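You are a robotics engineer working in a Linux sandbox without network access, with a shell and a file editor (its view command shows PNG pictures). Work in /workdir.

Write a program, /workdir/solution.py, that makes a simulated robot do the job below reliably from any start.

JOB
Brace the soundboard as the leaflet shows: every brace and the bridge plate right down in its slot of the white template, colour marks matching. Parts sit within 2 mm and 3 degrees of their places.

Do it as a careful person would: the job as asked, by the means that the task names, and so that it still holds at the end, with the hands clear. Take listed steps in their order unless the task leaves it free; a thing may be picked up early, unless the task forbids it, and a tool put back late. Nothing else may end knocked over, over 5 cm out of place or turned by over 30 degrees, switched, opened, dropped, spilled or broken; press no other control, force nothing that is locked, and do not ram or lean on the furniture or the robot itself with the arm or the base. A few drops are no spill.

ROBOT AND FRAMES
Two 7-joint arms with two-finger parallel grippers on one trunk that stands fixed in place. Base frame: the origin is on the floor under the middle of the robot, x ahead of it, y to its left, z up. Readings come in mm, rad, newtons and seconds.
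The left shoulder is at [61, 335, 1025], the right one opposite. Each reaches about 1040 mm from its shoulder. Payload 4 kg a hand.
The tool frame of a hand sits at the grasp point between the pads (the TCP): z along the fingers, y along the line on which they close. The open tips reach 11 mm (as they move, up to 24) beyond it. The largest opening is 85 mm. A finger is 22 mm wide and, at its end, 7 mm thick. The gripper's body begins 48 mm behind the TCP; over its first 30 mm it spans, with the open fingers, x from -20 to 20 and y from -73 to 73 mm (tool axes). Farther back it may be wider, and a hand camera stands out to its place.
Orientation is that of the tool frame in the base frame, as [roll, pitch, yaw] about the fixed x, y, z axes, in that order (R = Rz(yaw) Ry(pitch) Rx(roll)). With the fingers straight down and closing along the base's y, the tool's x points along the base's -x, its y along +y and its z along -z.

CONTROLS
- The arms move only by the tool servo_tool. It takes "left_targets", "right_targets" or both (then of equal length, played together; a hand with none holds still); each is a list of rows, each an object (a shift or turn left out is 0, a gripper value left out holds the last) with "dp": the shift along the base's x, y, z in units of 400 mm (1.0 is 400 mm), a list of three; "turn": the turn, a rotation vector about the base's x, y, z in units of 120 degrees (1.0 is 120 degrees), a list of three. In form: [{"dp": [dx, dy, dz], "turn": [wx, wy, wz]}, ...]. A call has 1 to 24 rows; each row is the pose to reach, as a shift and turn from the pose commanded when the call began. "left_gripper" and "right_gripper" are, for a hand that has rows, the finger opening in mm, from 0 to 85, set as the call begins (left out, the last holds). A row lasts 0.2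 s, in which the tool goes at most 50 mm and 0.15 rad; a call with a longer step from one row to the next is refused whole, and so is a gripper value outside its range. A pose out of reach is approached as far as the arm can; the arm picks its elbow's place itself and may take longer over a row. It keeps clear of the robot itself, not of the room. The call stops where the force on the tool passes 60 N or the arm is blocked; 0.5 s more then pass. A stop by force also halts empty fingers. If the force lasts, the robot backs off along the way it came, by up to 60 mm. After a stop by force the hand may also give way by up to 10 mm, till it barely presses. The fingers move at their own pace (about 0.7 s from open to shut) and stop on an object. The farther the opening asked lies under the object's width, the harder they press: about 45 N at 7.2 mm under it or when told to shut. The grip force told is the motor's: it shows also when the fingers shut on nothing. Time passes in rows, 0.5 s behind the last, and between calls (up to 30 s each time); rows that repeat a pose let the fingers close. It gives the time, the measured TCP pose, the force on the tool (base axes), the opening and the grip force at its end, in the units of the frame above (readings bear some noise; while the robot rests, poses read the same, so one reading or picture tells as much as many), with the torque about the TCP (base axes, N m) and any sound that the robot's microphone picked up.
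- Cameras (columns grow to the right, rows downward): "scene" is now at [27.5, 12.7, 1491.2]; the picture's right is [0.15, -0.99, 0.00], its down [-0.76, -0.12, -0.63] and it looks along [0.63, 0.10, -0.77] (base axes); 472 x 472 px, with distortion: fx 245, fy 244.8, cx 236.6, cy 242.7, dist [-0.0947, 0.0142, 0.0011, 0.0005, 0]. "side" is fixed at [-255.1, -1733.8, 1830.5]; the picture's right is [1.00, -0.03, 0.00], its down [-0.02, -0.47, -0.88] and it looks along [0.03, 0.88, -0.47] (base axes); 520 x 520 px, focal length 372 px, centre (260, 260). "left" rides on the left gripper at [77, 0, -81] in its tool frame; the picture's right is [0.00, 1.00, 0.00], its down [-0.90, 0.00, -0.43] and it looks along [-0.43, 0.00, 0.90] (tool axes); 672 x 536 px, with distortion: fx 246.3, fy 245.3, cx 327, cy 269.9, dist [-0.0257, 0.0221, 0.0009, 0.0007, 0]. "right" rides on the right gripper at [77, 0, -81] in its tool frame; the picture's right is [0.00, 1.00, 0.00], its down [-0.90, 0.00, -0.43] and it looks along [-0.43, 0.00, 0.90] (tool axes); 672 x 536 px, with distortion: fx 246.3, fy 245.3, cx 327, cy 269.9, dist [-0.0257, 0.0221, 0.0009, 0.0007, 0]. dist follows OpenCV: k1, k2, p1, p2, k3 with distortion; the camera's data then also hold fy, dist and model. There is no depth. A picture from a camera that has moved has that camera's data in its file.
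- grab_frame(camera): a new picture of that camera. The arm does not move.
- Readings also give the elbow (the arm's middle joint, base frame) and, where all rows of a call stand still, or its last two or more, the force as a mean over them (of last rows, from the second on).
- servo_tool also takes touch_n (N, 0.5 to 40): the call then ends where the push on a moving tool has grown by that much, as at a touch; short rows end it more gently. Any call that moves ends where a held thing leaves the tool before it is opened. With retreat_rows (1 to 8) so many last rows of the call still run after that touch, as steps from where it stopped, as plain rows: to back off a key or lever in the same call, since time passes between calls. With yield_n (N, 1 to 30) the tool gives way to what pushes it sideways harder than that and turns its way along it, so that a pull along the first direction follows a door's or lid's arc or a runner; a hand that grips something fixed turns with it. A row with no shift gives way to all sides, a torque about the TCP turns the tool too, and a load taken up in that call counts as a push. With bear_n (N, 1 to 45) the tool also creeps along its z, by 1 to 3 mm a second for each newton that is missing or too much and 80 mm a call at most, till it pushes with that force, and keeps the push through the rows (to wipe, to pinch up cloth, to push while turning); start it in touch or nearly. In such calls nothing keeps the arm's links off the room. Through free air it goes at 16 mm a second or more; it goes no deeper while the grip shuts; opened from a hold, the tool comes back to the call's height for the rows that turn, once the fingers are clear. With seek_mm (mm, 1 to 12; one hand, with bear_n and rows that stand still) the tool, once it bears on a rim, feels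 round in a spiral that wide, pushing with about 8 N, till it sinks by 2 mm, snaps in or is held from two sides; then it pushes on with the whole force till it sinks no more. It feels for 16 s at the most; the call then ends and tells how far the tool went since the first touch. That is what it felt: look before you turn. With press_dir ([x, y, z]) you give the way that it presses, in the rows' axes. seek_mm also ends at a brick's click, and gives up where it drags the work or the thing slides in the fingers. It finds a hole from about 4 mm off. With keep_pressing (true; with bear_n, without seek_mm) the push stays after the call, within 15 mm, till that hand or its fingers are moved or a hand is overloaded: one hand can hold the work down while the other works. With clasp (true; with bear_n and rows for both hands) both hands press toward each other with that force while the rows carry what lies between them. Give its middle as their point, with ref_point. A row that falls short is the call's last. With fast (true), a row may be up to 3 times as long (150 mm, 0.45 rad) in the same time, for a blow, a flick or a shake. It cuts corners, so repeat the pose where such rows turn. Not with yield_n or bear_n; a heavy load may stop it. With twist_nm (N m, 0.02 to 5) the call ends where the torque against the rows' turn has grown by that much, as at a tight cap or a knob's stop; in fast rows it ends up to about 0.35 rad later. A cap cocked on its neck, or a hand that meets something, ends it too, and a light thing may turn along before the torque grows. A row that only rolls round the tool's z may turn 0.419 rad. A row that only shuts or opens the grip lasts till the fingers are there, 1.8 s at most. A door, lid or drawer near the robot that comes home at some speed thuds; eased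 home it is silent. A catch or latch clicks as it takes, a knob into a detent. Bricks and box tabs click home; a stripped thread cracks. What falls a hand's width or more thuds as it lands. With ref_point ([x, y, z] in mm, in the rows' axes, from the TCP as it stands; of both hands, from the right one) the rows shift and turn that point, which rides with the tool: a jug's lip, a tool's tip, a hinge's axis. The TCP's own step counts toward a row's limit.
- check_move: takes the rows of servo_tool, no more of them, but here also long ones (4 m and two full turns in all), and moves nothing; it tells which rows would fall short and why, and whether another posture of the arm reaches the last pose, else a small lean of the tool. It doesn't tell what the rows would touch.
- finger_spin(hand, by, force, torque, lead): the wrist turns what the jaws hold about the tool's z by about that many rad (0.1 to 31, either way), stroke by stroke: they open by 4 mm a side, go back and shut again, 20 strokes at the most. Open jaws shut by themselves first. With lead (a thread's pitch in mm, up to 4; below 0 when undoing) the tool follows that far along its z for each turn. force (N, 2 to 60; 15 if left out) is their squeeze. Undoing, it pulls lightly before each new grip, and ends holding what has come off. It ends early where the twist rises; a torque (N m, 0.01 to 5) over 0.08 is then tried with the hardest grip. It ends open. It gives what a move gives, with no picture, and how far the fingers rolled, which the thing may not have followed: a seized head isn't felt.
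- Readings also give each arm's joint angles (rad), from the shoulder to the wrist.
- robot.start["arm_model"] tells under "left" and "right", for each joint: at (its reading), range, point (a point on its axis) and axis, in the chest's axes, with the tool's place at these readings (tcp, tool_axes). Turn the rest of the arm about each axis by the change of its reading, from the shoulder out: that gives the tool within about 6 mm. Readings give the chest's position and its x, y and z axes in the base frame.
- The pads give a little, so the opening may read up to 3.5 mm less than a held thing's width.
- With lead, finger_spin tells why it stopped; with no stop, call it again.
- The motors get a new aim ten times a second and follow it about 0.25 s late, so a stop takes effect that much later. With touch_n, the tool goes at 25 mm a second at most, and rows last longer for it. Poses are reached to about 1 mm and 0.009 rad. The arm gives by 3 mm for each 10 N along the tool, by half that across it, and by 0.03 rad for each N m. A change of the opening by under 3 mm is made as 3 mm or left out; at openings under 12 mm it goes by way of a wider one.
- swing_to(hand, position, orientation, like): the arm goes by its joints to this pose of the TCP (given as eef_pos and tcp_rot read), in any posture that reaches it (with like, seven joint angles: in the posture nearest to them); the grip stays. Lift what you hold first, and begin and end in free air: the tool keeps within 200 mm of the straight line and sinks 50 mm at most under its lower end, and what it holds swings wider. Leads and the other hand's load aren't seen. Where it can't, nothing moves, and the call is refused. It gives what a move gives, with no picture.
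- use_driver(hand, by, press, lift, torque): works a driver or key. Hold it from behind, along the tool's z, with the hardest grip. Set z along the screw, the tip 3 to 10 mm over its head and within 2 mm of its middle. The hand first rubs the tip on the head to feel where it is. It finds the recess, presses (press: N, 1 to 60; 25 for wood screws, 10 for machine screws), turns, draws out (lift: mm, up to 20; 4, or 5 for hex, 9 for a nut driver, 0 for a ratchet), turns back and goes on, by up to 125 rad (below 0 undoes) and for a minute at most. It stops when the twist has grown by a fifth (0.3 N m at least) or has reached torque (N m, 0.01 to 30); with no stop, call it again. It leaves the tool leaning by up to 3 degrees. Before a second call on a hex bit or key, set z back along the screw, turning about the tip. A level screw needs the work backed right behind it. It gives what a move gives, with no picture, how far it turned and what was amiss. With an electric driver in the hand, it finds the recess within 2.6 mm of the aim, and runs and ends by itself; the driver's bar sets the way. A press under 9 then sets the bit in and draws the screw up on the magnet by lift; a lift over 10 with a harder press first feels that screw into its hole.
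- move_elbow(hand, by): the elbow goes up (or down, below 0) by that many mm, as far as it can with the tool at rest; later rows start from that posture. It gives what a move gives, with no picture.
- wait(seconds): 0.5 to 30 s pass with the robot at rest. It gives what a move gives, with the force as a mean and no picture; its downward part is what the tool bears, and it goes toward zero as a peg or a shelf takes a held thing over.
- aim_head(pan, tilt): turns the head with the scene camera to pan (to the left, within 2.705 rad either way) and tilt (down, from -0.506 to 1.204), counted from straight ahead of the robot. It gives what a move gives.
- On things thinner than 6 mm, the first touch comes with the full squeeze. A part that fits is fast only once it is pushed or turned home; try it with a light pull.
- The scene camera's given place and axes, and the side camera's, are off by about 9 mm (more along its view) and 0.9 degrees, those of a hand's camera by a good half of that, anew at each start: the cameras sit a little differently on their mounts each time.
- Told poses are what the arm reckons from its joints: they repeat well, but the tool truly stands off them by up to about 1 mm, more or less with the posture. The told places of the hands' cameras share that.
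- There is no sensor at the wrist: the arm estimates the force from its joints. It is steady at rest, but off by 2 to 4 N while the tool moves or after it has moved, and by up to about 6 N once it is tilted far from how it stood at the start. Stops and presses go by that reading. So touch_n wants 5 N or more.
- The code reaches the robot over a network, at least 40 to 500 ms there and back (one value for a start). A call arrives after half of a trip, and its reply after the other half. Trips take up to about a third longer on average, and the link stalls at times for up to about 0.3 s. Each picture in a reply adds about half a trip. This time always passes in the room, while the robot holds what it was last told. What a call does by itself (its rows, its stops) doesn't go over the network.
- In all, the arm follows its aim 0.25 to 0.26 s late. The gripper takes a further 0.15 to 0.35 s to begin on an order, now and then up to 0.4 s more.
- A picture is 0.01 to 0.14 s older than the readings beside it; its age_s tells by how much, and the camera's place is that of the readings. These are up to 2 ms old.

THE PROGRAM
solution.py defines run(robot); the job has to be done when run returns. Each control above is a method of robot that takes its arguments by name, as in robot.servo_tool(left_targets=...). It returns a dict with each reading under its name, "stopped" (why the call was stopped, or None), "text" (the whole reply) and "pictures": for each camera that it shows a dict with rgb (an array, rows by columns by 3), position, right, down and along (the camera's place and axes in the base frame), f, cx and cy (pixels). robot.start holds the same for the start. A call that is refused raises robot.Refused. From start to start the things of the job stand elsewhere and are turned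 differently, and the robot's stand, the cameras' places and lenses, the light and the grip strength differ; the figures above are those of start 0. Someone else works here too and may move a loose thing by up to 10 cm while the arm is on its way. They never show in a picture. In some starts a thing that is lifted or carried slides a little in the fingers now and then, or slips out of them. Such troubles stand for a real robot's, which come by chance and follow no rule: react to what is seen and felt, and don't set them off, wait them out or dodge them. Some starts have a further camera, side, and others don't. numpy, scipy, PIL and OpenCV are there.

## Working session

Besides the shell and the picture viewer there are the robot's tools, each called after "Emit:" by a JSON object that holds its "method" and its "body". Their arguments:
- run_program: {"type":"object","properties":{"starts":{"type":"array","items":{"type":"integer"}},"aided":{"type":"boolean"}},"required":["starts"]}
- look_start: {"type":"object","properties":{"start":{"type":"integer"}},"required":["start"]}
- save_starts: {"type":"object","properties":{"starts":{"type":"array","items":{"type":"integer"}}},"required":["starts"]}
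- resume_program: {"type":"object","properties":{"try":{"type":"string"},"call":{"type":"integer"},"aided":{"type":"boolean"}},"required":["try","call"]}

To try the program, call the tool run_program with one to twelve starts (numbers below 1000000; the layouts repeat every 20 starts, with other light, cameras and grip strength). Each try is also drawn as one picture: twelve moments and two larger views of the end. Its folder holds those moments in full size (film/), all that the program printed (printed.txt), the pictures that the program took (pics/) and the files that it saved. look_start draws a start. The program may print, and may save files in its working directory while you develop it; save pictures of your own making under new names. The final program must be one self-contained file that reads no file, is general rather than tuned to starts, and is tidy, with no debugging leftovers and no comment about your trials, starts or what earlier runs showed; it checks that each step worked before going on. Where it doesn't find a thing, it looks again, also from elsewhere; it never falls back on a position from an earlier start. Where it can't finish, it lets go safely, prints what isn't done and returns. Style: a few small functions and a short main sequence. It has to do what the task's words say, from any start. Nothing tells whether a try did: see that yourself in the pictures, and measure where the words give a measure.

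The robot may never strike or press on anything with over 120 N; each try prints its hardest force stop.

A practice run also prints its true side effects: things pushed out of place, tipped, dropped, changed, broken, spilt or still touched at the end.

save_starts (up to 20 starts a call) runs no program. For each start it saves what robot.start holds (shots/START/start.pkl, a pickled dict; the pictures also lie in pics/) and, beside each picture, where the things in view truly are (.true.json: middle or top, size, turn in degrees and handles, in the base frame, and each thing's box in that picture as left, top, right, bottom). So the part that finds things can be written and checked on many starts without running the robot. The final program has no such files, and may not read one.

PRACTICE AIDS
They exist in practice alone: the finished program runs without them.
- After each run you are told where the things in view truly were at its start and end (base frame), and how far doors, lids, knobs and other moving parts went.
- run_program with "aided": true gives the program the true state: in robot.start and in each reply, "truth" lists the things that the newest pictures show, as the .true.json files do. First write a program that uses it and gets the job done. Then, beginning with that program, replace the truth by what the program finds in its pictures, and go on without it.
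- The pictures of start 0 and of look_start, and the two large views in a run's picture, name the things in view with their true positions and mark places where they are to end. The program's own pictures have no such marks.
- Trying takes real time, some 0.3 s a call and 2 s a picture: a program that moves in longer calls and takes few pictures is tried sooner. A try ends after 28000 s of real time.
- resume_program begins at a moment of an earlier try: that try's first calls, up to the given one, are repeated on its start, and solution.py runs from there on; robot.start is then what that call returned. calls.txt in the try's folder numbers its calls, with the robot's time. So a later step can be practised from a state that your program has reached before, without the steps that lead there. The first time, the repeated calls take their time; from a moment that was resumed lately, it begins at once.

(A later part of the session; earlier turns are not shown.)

View /workdir/v/a.png

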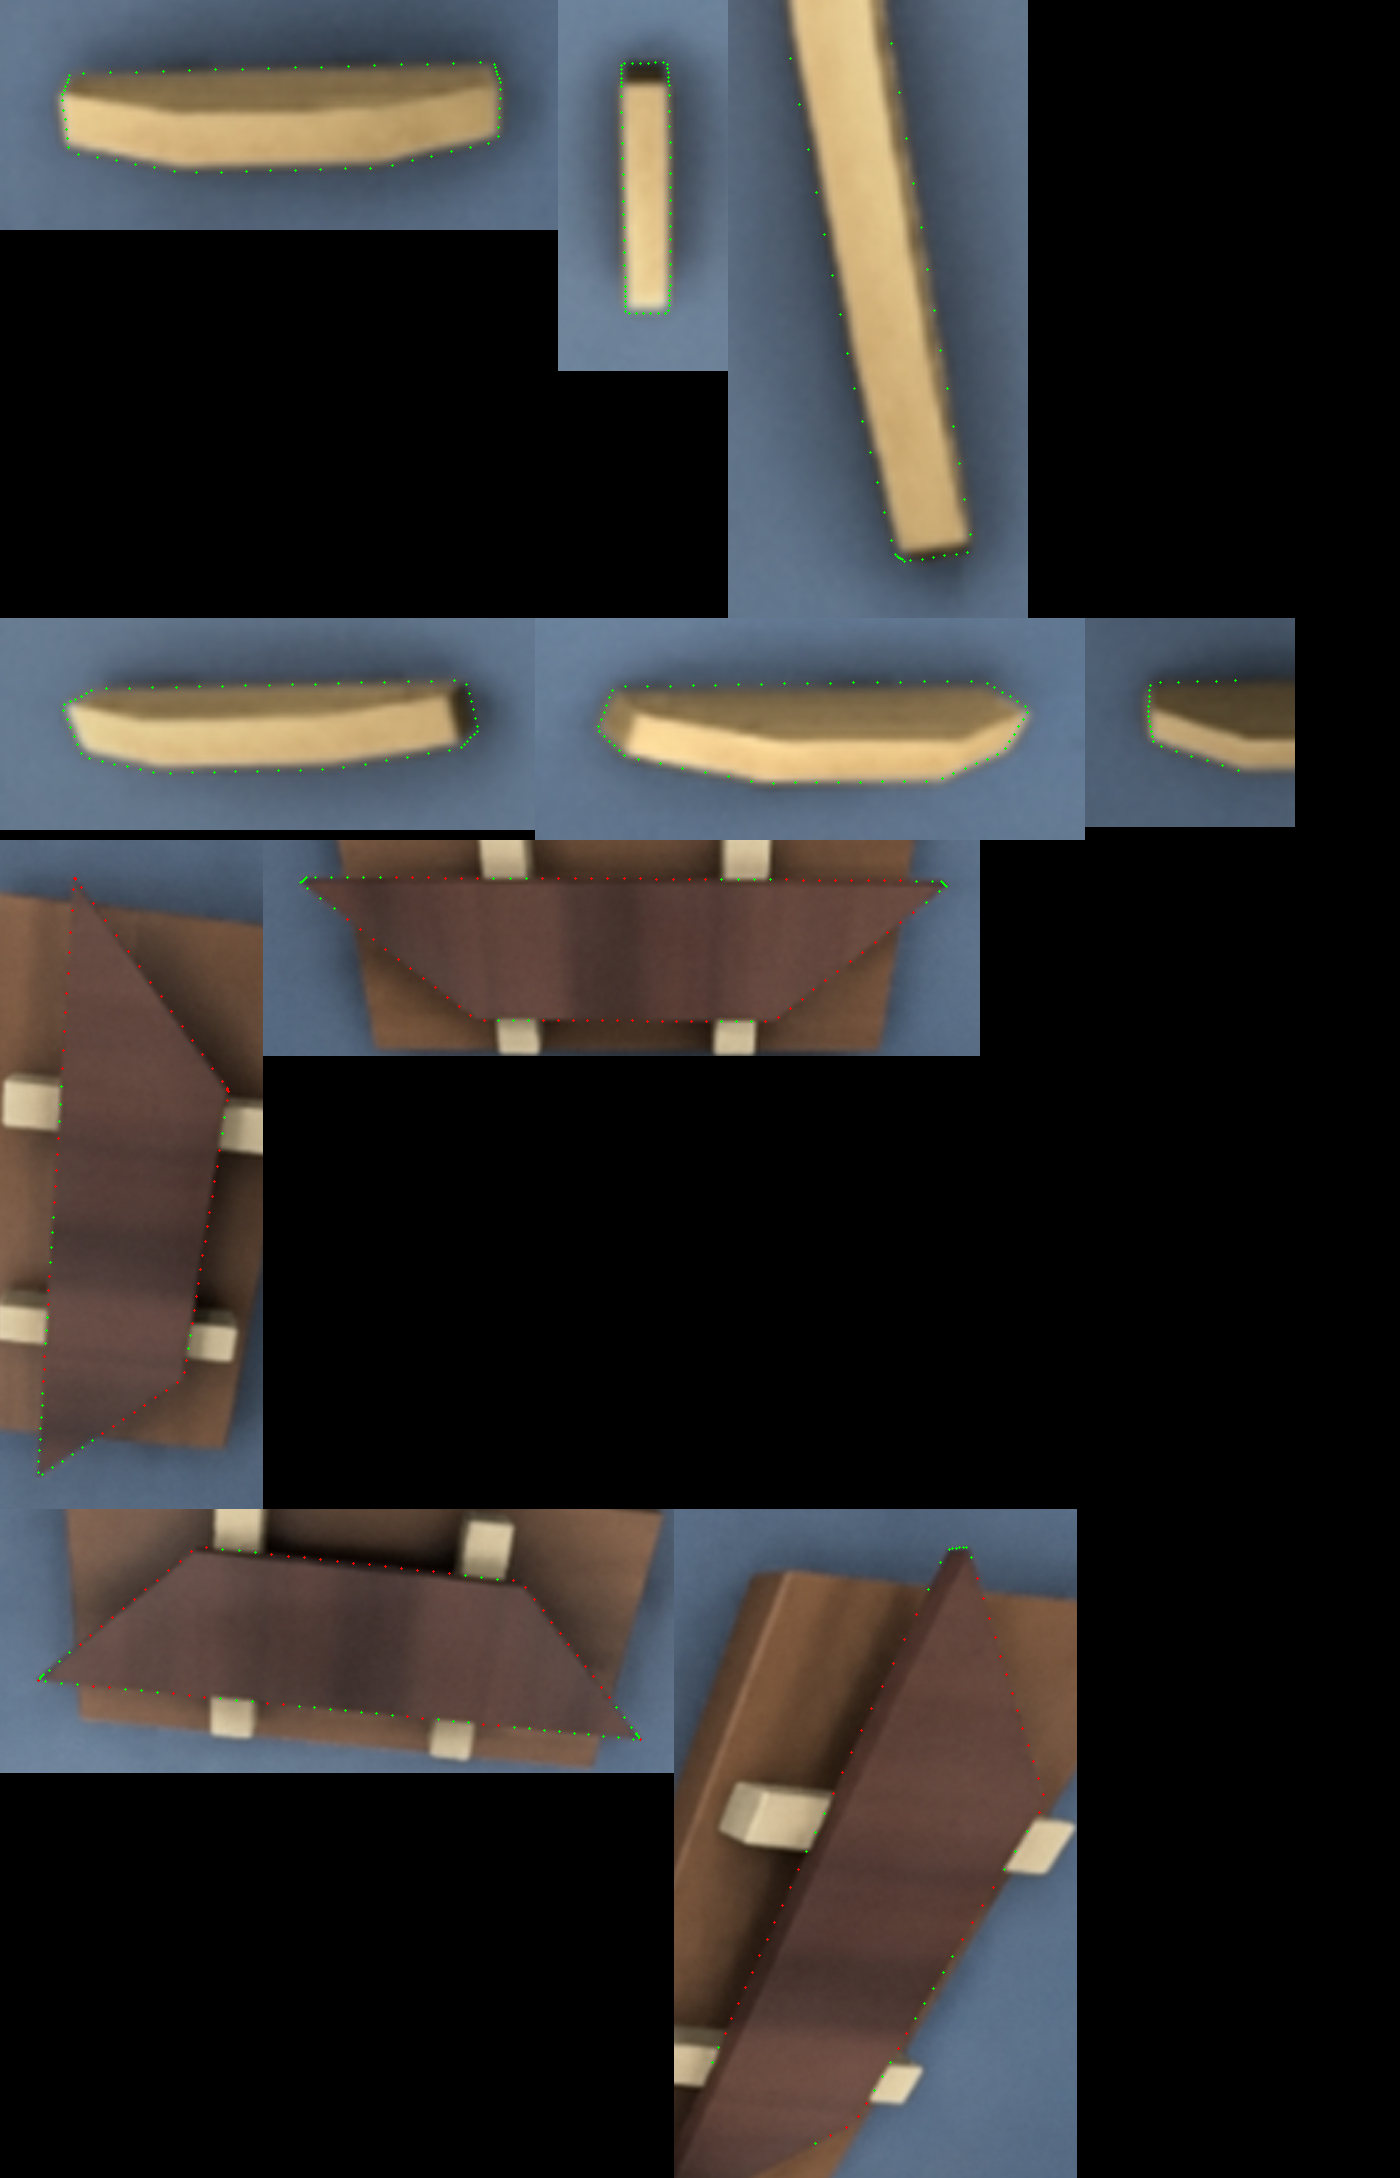

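```bash
cd /workdir && ls -la . src v runs && cat src/00_head.py src/10_geometry.py
```

```text
.:
total 60
drwxr-xr-x  8 agent agent  4096 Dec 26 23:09 .
drwxr-xr-x 22 root  root   4096 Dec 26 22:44 ..
-rw-r--r--  1 agent agent  1780 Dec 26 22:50 base_explore.py
-rw-r--r--  1 agent agent 16952 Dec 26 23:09 lib.py
drwxr-xr-x  2 agent agent  4096 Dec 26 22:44 pics
drwxr-xr-x  6 agent agent  4096 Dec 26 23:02 runs
drwxr-xr-x 22 agent agent  4096 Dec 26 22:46 shots
-rw-r--r--  1 agent agent  3967 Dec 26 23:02 solution.py
drwxr-xr-x  2 agent agent  4096 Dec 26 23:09 src
drwxr-xr-x  3 agent agent  4096 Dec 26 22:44 start0
drwxr-xr-x  2 agent agent  4096 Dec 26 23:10 v

runs:
total 24
drwxr-xr-x 6 agent agent 4096 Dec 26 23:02 .
drwxr-xr-x 8 agent agent 4096 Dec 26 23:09 ..
drwxr-xr-x 4 agent agent 4096 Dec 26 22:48 002_start7
drwxr-xr-x 3 agent agent 4096 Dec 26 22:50 003_start13
drwxr-xr-x 4 agent agent 4096 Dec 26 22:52 004_start7
drwxr-xr-x 4 agent agent 4096 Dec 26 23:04 005_start7

src:
total 28
drwxr-xr-x 2 agent agent 4096 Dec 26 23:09 .
drwxr-xr-x 8 agent agent 4096 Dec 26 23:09 ..
-rw-r--r-- 1 agent agent 3233 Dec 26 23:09 00_head.py
-rw-r--r-- 1 agent agent 6311 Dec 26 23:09 10_geometry.py
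-rw-r--r-- 1 agent agent 7408 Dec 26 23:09 20_vision.py

v:
total 28872
drwxr-xr-x 2 agent agent     4096 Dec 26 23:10 .
drwxr-xr-x 8 agent agent     4096 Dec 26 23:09 ..
-rw-r--r-- 1 agent agent  1113237 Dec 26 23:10 a.png
-rw-r--r-- 1 agent agent   900435 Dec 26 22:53 b.png
-rw-r--r-- 1 agent agent      792 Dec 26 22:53 cam.py
-rw-r--r-- 1 agent agent  1557474 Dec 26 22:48 leaf_003.png
-rw-r--r-- 1 agent agent  1576441 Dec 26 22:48 leaf_010.png
-rw-r--r-- 1 agent agent  1583434 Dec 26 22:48 leaf_013.png
-rw-r--r-- 1 agent agent      540 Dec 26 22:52 lg.py
-rw-r--r-- 1 agent agent   151336 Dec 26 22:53 m1.pkl
-rw-r--r-- 1 agent agent   212248 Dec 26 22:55 m2.pkl
-rw-r--r-- 1 agent agent      278 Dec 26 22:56 m3.pkl
-rw-r--r-- 1 agent agent   155931 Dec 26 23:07 m4.pkl
-rw-r--r-- 1 agent agent     3133 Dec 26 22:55 model1.py
-rw-r--r-- 1 agent agent     2716 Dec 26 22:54 model2.py
-rw-r--r-- 1 agent agent     2601 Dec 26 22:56 model3.py
-rw-r--r-- 1 agent agent     1598 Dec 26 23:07 model4.py
-rw-r--r-- 1 agent agent     1457 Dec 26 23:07 model5.py
-rw-r--r-- 1 agent agent 16156928 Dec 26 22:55 mosaic.npy
-rw-r--r-- 1 agent agent      440 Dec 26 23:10 mountR.pkl
-rw-r--r-- 1 agent agent     2643 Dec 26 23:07 outline.txt
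-rw-r--r-- 1 agent agent  2981854 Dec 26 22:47 scenes_a.png
-rw-r--r-- 1 agent agent  3088052 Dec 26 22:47 scenes_b.png
-rw-r--r-- 1 agent agent      679 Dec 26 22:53 t1.py
-rw-r--r-- 1 agent agent      916 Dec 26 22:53 t2.py
-rw-r--r-- 1 agent agent      506 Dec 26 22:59 t3.py
-rw-r--r-- 1 agent agent     1431 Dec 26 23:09 t4.py
-rw-r--r-- 1 agent agent     3020 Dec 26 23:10 t5.py
-rw-r--r-- 1 agent agent      584 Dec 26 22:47 truths.py
"""Brace a guitar soundboard: every brace and the bridge plate goes into its slot of the white template.

Lengths are in mm and angles in rad. A pose is a 4x4 matrix. The board's frame lies in the template's top, where
the two cross slots meet, with x toward the neck. A part's frame lies in the middle of its foot, with x along it.
"""
import cv2
import numpy as np
from scipy import ndimage
from scipy.optimize import least_squares
from scipy.spatial.transform import Rotation

# The template's rim and windows: halves of symmetric outlines, outlines with a mirror twin, and single ones.
HALVED = """
    191.4,0 191.1,19 189.8,39 187.1,59.1 184.3,71.1 181.3,80.1 177.4,88.2 172.7,95 166.3,101.5 158.5,106.8
    150.3,110.8 141.3,113.6 132.3,115.1 122.2,115.5 106.9,113.7 68.4,104.3 56.3,103 44.3,103.6 32.1,106.3
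    16.6,112.2 -23.4,134.2 -38.2,140.4 -51.1,144.5 -65.1,147.7 -79.7,149.5 -92.7,150 -106.3,149.3 -116.6,147.6
    -126.7,145.1 -137.8,140.9 -147.6,135.8 -156.9,129.6 -167.4,120.5 -175,112.1 -181.3,103.6 -187.8,92.3
    -194.1,77.8 -198,65.3 -201.6,50.4 -204,35.9 -206,17.7 -206.6,0;
    20.1,0 20.7,3.2 22.9,6.4 61.8,48.2 64.5,49.9 67.7,50.7 71.5,50 119.8,29.6 122.5,28 124.5,25.6 125.6,22.2
    125.8,0;
    154.6,0 154.6,69.6 155.6,73.2 157.9,75.9 160.7,77.3 164.1,77.7 167.9,76.3 170.7,73.4 173.2,66.4 176.1,51.1
    178.1,34.2 179.1,16.5 179.3,0"""
PAIRED = """
    -100.6,131.4 -98.3,135.7 -93.8,138.1 -84.5,138 -74.1,137 -59.8,134.5 -52.4,132.1 -49.1,128.3 -48.4,124.3
    -49.4,121 -50.9,118.8 -68.1,102.8 -71.3,101.1 -75.2,101 -77.8,102.1 -80,103.7 -98.5,123.6 -100.3,126.7;
    -3.2,109.3 -0.6,105.9 0.1,103 -0.1,100.5 -1.9,96.9 -34.8,66.3 -39,64.7 -43.2,65.5 -46.3,67.6 -53,75.1
    -54.2,77.8 -54.4,81 -53.5,83.9 -51.7,86.4 -21.5,114.4 -17.3,115.7 -13.6,115.2;
    92.7,97.8 100.2,100.1 115.9,103 120.6,102.3 123.4,99.9 125,97.5 125.7,94.1 125.7,67.3 125.2,62.6 122.7,58.8
    118.7,56.9 114.2,57.3 94,65.8 90.8,68.1 89.1,71.4 88.8,74.6 89.6,77.4 92.8,82 89.1,86.7 88.4,90.8 89.7,94.7;
    53.3,89.6 56.2,86.2 57,82.7 56.5,79.8 54.7,76.9 18.8,38.2 5.7,24.3 2.9,22.8 -0.8,22.2 -5.1,23.7 -19.2,38.7
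    -20.8,42.8 -20.5,46.3 -18.6,49.7 18,83.7 18.6,84.7 19.4,89.8 22,93.2 25.1,94.7 28.3,95 40,92.3 50.2,91"""
SINGLE = """
    -188.6,24 -185.8,24.6 -182.4,24 -179.7,22.4 -177.5,19.2 -125.7,-99.6 -121.5,-104.5 -120.9,-108.7
    -122.2,-112.8 -131.7,-123 -135.5,-125.7 -140.4,-126.2 -146.1,-122.8 -155.3,-115.7 -163.6,-107.4 -170.5,-98.4
    -177.4,-86.8 -182.9,-73.5 -187.3,-59.3 -190.8,-42.6 -193.3,-24.2 -194.3,-10.1 -194.4,6.1 -193.8,17.4
    -192.1,21.3;
    -110.1,94.3 -105.5,93.8 -102.4,91.6 -79,66.4 -76.8,63 -76.4,57.3 -76.4,-0.2 -77.8,-4.1 -80.6,-6.8 -82.7,-7.7
    -85.9,-8 -88.7,-7.3 -91.5,-5.2 -93.6,-1.5 -116.9,82.9 -117.2,87.6 -114.8,91.9;
    -138.9,125.8 -135.8,125.6 -132.9,124.2 -126.9,117.9 -125.4,114.1 -126.2,109.3 -129,106.1 -132.4,104.6
    -145.4,100.9 -146,99.7 -107.8,-38.5 -107.5,-42.1 -109,-45.7 -111.6,-48.2 -114.8,-49.4 -118.1,-49.2
    -120.7,-48.1 -122.8,-46 -124.4,-43.2 -162.4,43.7 -164.2,44.9 -177.9,39 -181.7,38.4 -184.8,39.1 -187,40.7
    -188.5,42.6 -189.6,45.9 -189.4,49.6 -184.7,67.6 -178.8,82.8 -172.8,94.3 -166.3,103.5 -160.3,110.1
    -149.7,119.9 -142.3,124.8"""

SLOT_DEPTH = 4.0
BOARD_HEIGHT = 27.0
FINGER_TIP = 24.0
WRIST = 309.5
REACH = 715.0
UP = np.array([0.0, 0.0, 1.0])
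DOWN = np.diag([-1.0, 1.0, -1.0, 1.0])

# Weights of red, green and blue under which a thing is brighter than what lies around it.
WHITE, WOOD, DARK, GREEN = (0, 0, 1), (0.5, 0.5, -1.6), (0, -1, 0), (0, 1, 0)


class Trouble(Exception):
    """A step did not work."""


# ---------------------------------------------------------------- geometry

def rigid(rotation, position):
    pose = np.eye(4)
    pose[:3, :3], pose[:3, 3] = rotation.as_matrix(), position
    return pose


def at(x=0.0, y=0.0, z=0.0, yaw=0.0, pitch=0.0, roll=0.0):
    return rigid(Rotation.from_euler("ZYX", [yaw, pitch, roll]), (x, y, z))


def nudge(six):
    return rigid(Rotation.from_rotvec(six[3:6]), six[:3])


def moved(pose, points):
    return np.asarray(points, float) @ pose[:3, :3].T + pose[:3, 3]


def raised(pose, height):
    return at(z=height) @ pose


def inverse(pose):
    return np.linalg.inv(pose)


def heading(pose):
    return np.arctan2(-pose[0, 1], pose[1, 1])


def wrapped(angle):
    return (angle + np.pi) % (2 * np.pi) - np.pi


def unit(vectors):
    return vectors / np.maximum(np.linalg.norm(vectors, axis=-1, keepdims=True), 1e-9)


def edge_samples(start, end, outward, tint, spacing):
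    """Rows of point, tangent, outward direction and colour weights along one edge."""
    start, end = np.asarray(start, float), np.asarray(end, float)
    length = np.linalg.norm(end - start)
    count = max(1, int(np.ceil(length / spacing)))
    points = start + (end - start) * ((np.arange(count) + 0.5) / count)[:, None]
    return np.stack([points] + [np.tile(row, (count, 1)) for row in (unit(end - start), outward, tint)], axis=1)


# ---------------------------------------------------------------- the template and the parts

def read_outlines(text):
    return [np.array([pair.split(",") for pair in outline.split()], float) for outline in text.split(";")]


def mirrored(outline):
    return outline[::-1] * (1, -1)


class Template:
    """The white template's outlines, each with the white on its left."""

    def __init__(self):
        self.outlines = [np.vstack([half, mirrored(half)[1:-1]]) for half in read_outlines(HALVED)]
        self.outlines += read_outlines(PAIRED) + [mirrored(one) for one in read_outlines(PAIRED)]
        self.outlines += read_outlines(SINGLE)
        self.rim = self.outlines[0]
        corners = [np.c_[outline, np.zeros(len(outline))] for outline in self.outlines]
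        self.samples = np.vstack([edge_samples(a, b, unit(np.cross(b - a, UP)), WHITE, 3.0)
                                  for ring in corners for a, b in zip(ring, np.roll(ring, -1, axis=0))])

    def edges(self, eye):
        return self.samples

    def drawing(self, yaw, scale, half):
        """How bright the board is from above: table 0, wood 0.5, template 1."""
        image = np.zeros((2 * half + 1, 2 * half + 1), np.float32)
        slots = [moved(slot, part.footprint)[:, :2] for part, slot in JOB]
        for index, outline in enumerate(self.outlines + slots):
            corners = outline @ at(yaw=yaw)[:2, :2].T * scale + half
            cv2.fillPoly(image, [np.int32(corners * 16)], 0.5 if index else 1.0, shift=4)
        return cv2.GaussianBlur(image, (0, 0), 1.0)


class Part:
    """A convex prism: `ring` is one end face, counterclockwise about `sweep`, which leads to the other."""

    def __init__(self, name, ring, sweep, tint, mark=None, lines=()):
        self.name, self.tint, self.mark, self.lines = name, tint, mark, lines
        ring, sweep = np.array(ring, float), np.array(sweep, float)
        self.corners = np.vstack([ring, ring + sweep])
        self.length, self.width, self.height = np.ptp(self.corners, axis=0)
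        self.footprint = self.corners[self.corners[:, 2] == 0]
        self.footprint = self.footprint[np.argsort(np.arctan2(self.footprint[:, 1], self.footprint[:, 0]))]
        after, axis = np.roll(ring, -1, axis=0), unit(sweep)
        sides = unit(np.cross(after - ring, axis))
        self.creases = []
        for index, (a, b, side) in enumerate(zip(ring, after, sides)):
            self.creases += [(a, b, side, -axis), (a + sweep, b + sweep, side, axis),
                             (a, a + sweep, side, sides[index - 1])]

    def edges(self, eye):
        """The outline as seen from `eye`, and the lines across the top that a mark or notch makes."""
        rows = [edge_samples(a, b, one + other, self.tint, min(3.0, np.linalg.norm(b - a) / 6))
                for a, b, one, other in self.creases if ((eye - a) @ one > 0) != ((eye - a) @ other > 0)]
        for x, toward in self.lines:
            rows.append(edge_samples((x, -2.5, self.height), (x, 2.5, self.height), (toward, 0, 0), GREEN, 1.0))
        return np.vstack(rows)


def brace(name, length, width, height, flat, toe, **features):
    """A brace with a flat top of that length, tapering to `toe` mm high at its ends."""
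    profile = [(-length, 0), (-length, toe), (-flat, height), (flat, height), (length, toe), (length, 0)]
    return Part(name, [(x / 2, -width / 2, z) for x, z in profile], (0, width, 0), WOOD, **features)


def slot(x, y, degrees):
    return at(x, y, -SLOT_DEPTH, np.radians(degrees))


PLATE = Part("bridge plate", [(-58, 14, 0), (-29.5, -14, 0), (29.5, -14, 0), (58, 14, 0)], (0, 0, 3), DARK)
RED = brace("red cross brace", 290, 8, 15, 200, 5, mark="red")
BLUE = brace("blue cross brace", 290, 8, 15, 200, 5, mark="blue")
THICK = brace("thick upper brace", 180, 12, 16, 110, 5)
LONG_BAR = brace("long tone bar", 168, 7, 13, 100, 5)
SHORT_BAR = brace("short tone bar", 132, 7, 13, 80, 5)
SHORT = brace("short brace", 48, 6, 11, 24, 5)

# The leaflet's order. Colour marks lie on a part's -x side; so does the board's middle for the short braces.
JOB = [(PLATE, slot(-53.9, 0, 90)), (RED, slot(-20.4, -21.85, 47)), (BLUE, slot(-20.4, 21.85, -47)),
       (THICK, slot(140.15, 0, 90)), (LONG_BAR, slot(-110.3, 14.9, -74.5)), (SHORT_BAR, slot(-144.2, -27.5, -66.4)),
       (SHORT, slot(-46.75, 106.85, 43)), (SHORT, slot(-12.75, 70.95, 43)), (SHORT, slot(102.6, 49.55, -22.8)),
       (SHORT, slot(-46.75, -106.85, -43)), (SHORT, slot(-12.75, -70.95, -43)), (SHORT, slot(102.6, -49.55, 22.8))]
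TEMPLATE = Template()
```

```bash
cd /workdir && cat src/20_vision.py && cat base_explore.py && cat solution.py
```

```text
# ---------------------------------------------------------------- seeing

class View:
    """One picture of a hand camera, with the camera's and the hand's pose."""

    def __init__(self, picture, mount, tool, gap):
        self.rgb = picture["rgb"].astype(np.float32)
        axes = np.column_stack([picture["right"], picture["down"], picture["along"]])
        self.told = rigid(Rotation.from_matrix(axes), picture["position"])
        self.camera = self.told @ mount
        self.focal = np.array([picture["f"], picture.get("fy", picture["f"])])
        self.centre = np.array([picture["cx"], picture["cy"]])
        self.lens = picture.get("dist", np.zeros(5))
        self.tool, self.gap = tool, gap

    def pixels(self, points):
        local = (points - self.camera[:3, 3]) @ self.camera[:3, :3]
        depth = np.maximum(local[..., 2], 0.3 * np.linalg.norm(local, axis=-1))
        x, y = local[..., 0] / depth, local[..., 1] / depth
        k1, k2, p1, p2, k3 = self.lens
        r2 = x * x + y * y
        radial = 1 + r2 * (k1 + r2 * (k2 + r2 * k3))
        bent = [x * radial + 2 * p1 * x * y + p2 * (r2 + 2 * x * x), y * radial + 2 * p2 * x * y + p1 * (r2 + 2 * y * y)]
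        return np.stack(bent, axis=-1) * self.focal + self.centre

    def shows(self, pixels):
        """Whether these pixels lie inside the picture and off the gripper."""
        offset = pixels - self.pixels(moved(self.tool, (11, 0, FINGER_TIP)))
        aside, below = np.abs(offset[..., 0]), offset[..., 1]
        gripper = (below > -5) & (aside < 1.15 * self.gap + 45 + 1.2 * below)
        between = (aside < 0.8 * self.gap) & (below < 125)
        inside = ((pixels > 5) & (pixels < np.array(self.rgb.shape[1::-1]) - 6)).all(axis=-1)
        return inside & (between | ~gripper)

    def colours(self, pixels):
        return cv2.remap(self.rgb, pixels.astype(np.float32), None, cv2.INTER_CUBIC, borderMode=cv2.BORDER_REPLICATE)

    def from_above(self, middle, half, scale):
        """The level plane through `middle` as an image (x to the right, y down), its points and what of it is seen."""
        steps = np.arange(-int(half * scale), int(half * scale) + 1) / scale
        points = np.stack(np.meshgrid(steps, steps, [0.0]), axis=-1)[:, :, 0] + middle
        pixels = self.pixels(points)
        return self.colours(pixels), points, self.shows(pixels)

    def find_edges(self, thing, pose, reach):
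        """The thing's edge points in sight, the nearby pixels where the picture has an edge, and its normals."""
        samples = thing.edges(moved(inverse(pose), self.camera[:3, 3]))
        samples = samples[self.shows(self.pixels(moved(pose, samples[:, 0])))]
        if not len(samples):
            return np.zeros((0, 3)), np.zeros((0, 2)), np.zeros((0, 2)), np.zeros(0)
        points, tangents, outward, tints = samples.transpose(1, 0, 2)
        pixels = self.pixels(moved(pose, points))
        along = unit(self.pixels(moved(pose, points + 0.1 * tangents)) - pixels)
        normals = along[:, ::-1] * (1, -1)
        normals *= np.sign(((self.pixels(moved(pose, points + 0.1 * outward)) - pixels) * normals).sum(1))[:, None]
        steps = np.arange(-reach - 2, reach + 2.01, 0.25)
        line = pixels[:, None] + normals[:, None] * steps[:, None]
        profile = sum(self.colours(line + side * along[:, None]) for side in (-1, 0, 1)) / 3
        slope = -4 * ndimage.gaussian_filter1d(np.einsum("nsc,nc->ns", profile, tints), 3, axis=1, order=1)
        peaks = (slope >= np.roll(slope, 1, 1)) & (slope > np.roll(slope, -1, 1)) & (np.abs(steps) <= reach)
        best = (peaks * slope * np.exp(-0.7 * (steps / reach) ** 2)).argmax(axis=1).clip(1, len(steps) - 2)
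        rows = np.arange(len(best))
        before, top, after = (slope[rows, best + k] for k in (-1, 0, 1))
        offsets = steps[best] + 0.125 * (before - after) / np.minimum(before - 2 * top + after, -1e-6)
        weights = np.clip((top - 4) / 10, 0, 1) * peaks[rows, best]
        return points, pixels + normals * np.where(weights > 0, offsets, 0)[:, None], normals, weights


def fit(thing, pose, views, spread, reaches=(8, 5, 3, 2, 2)):
    """The pose at which the thing's edges best meet the pictures', and the share of them that do.

    `spread` tells how far the given pose may be off: along and about the thing's own axes.
    """
    six, spread = np.zeros(6), np.array(spread, float)
    tiny = np.diag([1e-3] * 3 + [1e-5] * 3)
    for reach in reaches:
        found = [(view, *view.find_edges(thing, pose @ nudge(six), reach)) for view in views]
        trust = np.concatenate([one[4] for one in found])

        def misses(six):
            return np.concatenate([((view.pixels(moved(pose @ nudge(six), points)) - pixels) * normals).sum(1)
                                   for view, points, pixels, normals, _ in found])

        for _ in range(4):
            miss = misses(six)
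            slopes = np.column_stack([(misses(six + step) - miss) / step.sum() for step in tiny])
            weights = trust / (1 + (miss / (0.25 * reach)) ** 2) / (0.35 * reach) ** 2
            stiffness = slopes.T @ (slopes * weights[:, None]) + np.diag(spread ** -2)
            six = six - np.linalg.solve(stiffness, slopes.T @ (weights * miss) + six / spread ** 2)
    met = (np.abs(misses(six)) < 1) & (trust > 0.2)
    return pose @ nudge(six), met.sum() / max(len(met), 20)


def search_board(view, height):
    """Where the board looks to be in this picture, or None."""
    scale, half, best = 0.3, 68, (0.55, None)
    image, points, seen = view.from_above(np.r_[view.tool[:2, 3], height], 600, scale)
    image = cv2.GaussianBlur(image.min(axis=2), (0, 0), 1.0)
    image[~seen] = image[seen].mean()
    for yaw in np.radians(np.arange(0, 360, 3)):
        match = cv2.matchTemplate(image, TEMPLATE.drawing(yaw, scale, half), cv2.TM_CCOEFF_NORMED)
        _, score, _, (column, row) = cv2.minMaxLoc(match)
        if score > best[0]:
            best = score, at(*points[row + half, column + half], yaw)
    return best[1]


def see_board(view, guess, spread=(8, 8, 8, 0.02, 0.02, 0.04)):
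    """The board's pose as this picture shows it, or None."""
    pose, share = fit(TEMPLATE, guess, [view], spread)
    if share < 0.55:
        guess = search_board(view, guess[2, 3])
        if guess is not None:
            pose, share = fit(TEMPLATE, guess, [view], (15, 15, 30, 0.02, 0.02, 0.06), (8, 8, 6, 5, 3, 2, 2))
    return pose if share >= 0.55 else None


def solve_mount(views, boards, touch_height):
    """The camera's true place on the hand, from the board as seen in several views and its height as felt."""
    def misses(twelve):
        mount, board, rows = nudge(twelve[:6]), boards[0] @ nudge(twelve[6:]), []
        for view, seen in zip(views, boards):
            patch = moved(inverse(seen), view.camera[:3, 3]) * (1, 1, 0) + [(70, 70, 0), (70, -70, 0), (-90, 0, 0)]
            rows += [moved(view.told @ mount @ inverse(view.camera) @ seen, patch) - moved(board, patch)]
        felt = moved(inverse(views[-1].told @ mount @ inverse(views[-1].camera) @ boards[-1]),
                     np.r_[views[-1].tool[:2, 3], touch_height])[2]
        return np.r_[np.ravel(rows), 10 * felt, 100 * board[2, :2]]

    twelve = least_squares(misses, np.zeros(12), x_scale=[1, 1, 1, 0.005, 0.005, 0.005] * 2).x
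    return nudge(twelve[:6]), boards[0] @ nudge(twelve[6:]), misses(twelve).std()
import numpy as np, pickle
from scipy.spatial.transform import Rotation as Rot
DOWN=np.diag([-1.,1,-1])
def ori(yaw,pitch=0,roll=0): return Rot.from_euler('ZYX',[yaw,-pitch,roll],degrees=True).as_matrix()@DOWN
LOG=[]; SHOTS=[]
class Arm:
    def __init__(s,robot,h):
        s.r=robot; s.h=h; s.upd(robot.start); s.yaw=0
    def upd(s,d):
        s.d=d; s.p=np.array(d[s.h+'_eef_pos']); s.R=Rot.from_euler('xyz',d[s.h+'_tcp_rot']).as_matrix()
    def rel(s,dp,w=(0,0,0),grip=None,n=None,hold=0,**kw):
        dp=np.array(dp,float); w=np.array(w,float)
        n=n or int(max(1,np.ceil(np.linalg.norm(dp)/45),np.ceil(np.linalg.norm(w)/0.14)))
        rows=[{'dp':list(dp*min(i+1,n)/n/400),'turn':list(np.degrees(w)*min(i+1,n)/n/120)} for i in range(n+hold)]
        a={s.h+'_targets':rows}
        if grip is not None: a[s.h+'_gripper']=grip
        d=s.r.servo_tool(**a,**kw); s.upd(d)
        LOG.append((s.h,dp,w,grip,kw,{k:v for k,v in d.items() if k!='pictures'}))
        if 'out of reach' in d['text'] or d['stopped']: print(s.h,s.p,d['stopped'],[l for l in d['text'].split('\n') if 'reach' in l])
        return d
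    def go(s,p,R=None,grip=None,**kw):
        R=s.R if R is None else R
        return s.rel(np.array(p)-s.p,Rot.from_matrix(R@s.R.T).as_rotvec(),grip,**kw)
    def goy(s,p,yaw,pitch=0,roll=0,**kw):
        n=int(abs(yaw-s.yaw)//150)+1; p0=s.p.copy(); y0=s.yaw
        for i in range(1,n+1): s.go(p0+(np.array(p)-p0)*i/n,ori(y0+(yaw-y0)*i/n,pitch,roll),**kw)
        s.yaw=yaw
    def snap(s,tag='',cam=None):
        d=s.r.grab_frame(camera=cam or s.h); SHOTS.append(dict(hand=s.h,tag=tag,p=s.p,R=s.R,gap=s.d[s.h+'_finger_gap'],pic=d['pictures'][cam or s.h]))
def save():
    pickle.dump(SHOTS,open('shots.pkl','wb')); pickle.dump(LOG,open('log.pkl','wb'))
import numpy as np, pickle
from scipy.spatial.transform import Rotation as Rot
DOWN=np.diag([-1.,1,-1])
def ori(yaw,pitch=0,roll=0): return Rot.from_euler('ZYX',[yaw,-pitch,roll],degrees=True).as_matrix()@DOWN
LOG=[]; SHOTS=[]
class Arm:
    def __init__(s,robot,h):
        s.r=robot; s.h=h; s.upd(robot.start); s.yaw=0
    def upd(s,d):
        s.d=d; s.p=np.array(d[s.h+'_eef_pos']); s.R=Rot.from_euler('xyz',d[s.h+'_tcp_rot']).as_matrix()
    def rel(s,dp,w=(0,0,0),grip=None,n=None,hold=0,**kw):
        dp=np.array(dp,float); w=np.array(w,float)
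        n=n or int(max(1,np.ceil(np.linalg.norm(dp)/45),np.ceil(np.linalg.norm(w)/0.14)))
        rows=[{'dp':list(dp*min(i+1,n)/n/400),'turn':list(np.degrees(w)*min(i+1,n)/n/120)} for i in range(n+hold)]
        a={s.h+'_targets':rows}
        if grip is not None: a[s.h+'_gripper']=grip
        d=s.r.servo_tool(**a,**kw); s.upd(d)
        LOG.append((s.h,dp,w,grip,kw,{k:v for k,v in d.items() if k!='pictures'}))
        if 'out of reach' in d['text'] or d['stopped']: print(s.h,s.p,d['stopped'],[l for l in d['text'].split('\n') if 'reach' in l])
        return d
    def go(s,p,R=None,grip=None,**kw):
        R=s.R if R is None else R
        return s.rel(np.array(p)-s.p,Rot.from_matrix(R@s.R.T).as_rotvec(),grip,**kw)
    def goy(s,p,yaw,pitch=0,roll=0,**kw):
        n=int(abs(yaw-s.yaw)//150)+1; p0=s.p.copy(); y0=s.yaw
        for i in range(1,n+1): s.go(p0+(np.array(p)-p0)*i/n,ori(y0+(yaw-y0)*i/n,pitch,roll),**kw)
        s.yaw=yaw
    def snap(s,tag='',cam=None):
        d=s.r.grab_frame(camera=cam or s.h); SHOTS.append(dict(hand=s.h,tag=tag,p=s.p,R=s.R,gap=s.d[s.h+'_finger_gap'],pic=d['pictures'][cam or s.h]))
def save():
    pickle.dump(SHOTS,open('shots.pkl','wb')); pickle.dump(LOG,open('log.pkl','wb'))
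def err(a,p,R): return np.array(p)-a.p, Rot.from_matrix(R@a.R.T).as_rotvec()
def run(robot):
    L,R=Arm(robot,'left'),Arm(robot,'right')
    L.go([350,500,1050]); out=[]
    for p,yaw in (([550,-20,850],-137),([480,80,850],-45),([640,-20,850],-110)):
        Rt=ori(yaw); p=np.array(p,float)
        for mode in ('g1','g.5','ramp','learn','learn2'):
            R.goy(p+[10,-20,30],yaw+5); R.goy(p+[0,0,6*(mode=='ramp')],yaw); E=[]
            for i in range(14):
                e,w=err(R,p,Rt); E.append(np.r_[e,w*1000])
                if mode=='g1': R.rel(e,w)
                elif mode=='g.5': R.rel(e*.5,w*.5)
                elif mode=='ramp': e[2]=-.5; R.rel(e*.6,w*.6)
                elif mode in('learn','learn2'):
                    off,ow=(np.array([0,0,5.]),np.zeros(3)) if mode=='learn' else (np.array([2,2,4.]),np.array([.0,.0,.02]))
                    g=.7; rows=[{'dp':list((e*g+off*k)/400),'turn':list(np.degrees(w*g+ow*k)/120)} for k in (1,1,.66,.33,0,0)]
                    R.upd(robot.servo_tool(right_targets=rows))
            out.append((mode,yaw,np.array(E)))
    pickle.dump(out,open('out.pkl','wb'))
    rows=[{'dp':[0,0,0],'turn':[0,0,1.0]},{'dp':[0,0,0],'turn':[0,0,1.45]},{'dp':[.5,0,0],'turn':[0,0,0]}]
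    d=robot.check_move(right_targets=rows); print(d)
    d=robot.check_move(right_targets=[{'dp':[0,0,0],'turn':[0,0,.5]}]); print(d)
    R.goy([552,16,800],-90,grip=0)
    d=R.rel([0,0,-14],n=7,touch_n=6); print(d['stopped'],R.p,d['right_contact_force']); R.snap('touch')
    d=robot.wait(seconds=0.5); print(d['right_eef_pos'],d['right_contact_force'])
    R.rel([0,0,3]); print(R.p,R.d['right_contact_force']); R.rel([0,0,-6],n=12,touch_n=6); print(R.p,R.d['right_contact_force'])
    for i in range(3): R.rel([0,0,-1]); print(R.p,R.d['right_contact_force'])
    R.rel([0,0,20]); print(R.p); R.goy([552,16+100,800],-90); R.goy([552-60,16+140,800],-90)
    R.goy([552,-107,800],0); d=R.rel([0,0,-20],n=20,touch_n=6); print(d['stopped'],R.p,d['right_contact_force']); R.rel([0,0,40])
    R.goy([370,-100,830],0); R.go([370,-100,775]); d=R.rel([0,0,-20],n=20,touch_n=6); print(d['stopped'],R.p,d['right_contact_force']); R.rel([0,0,40])
    save()
```

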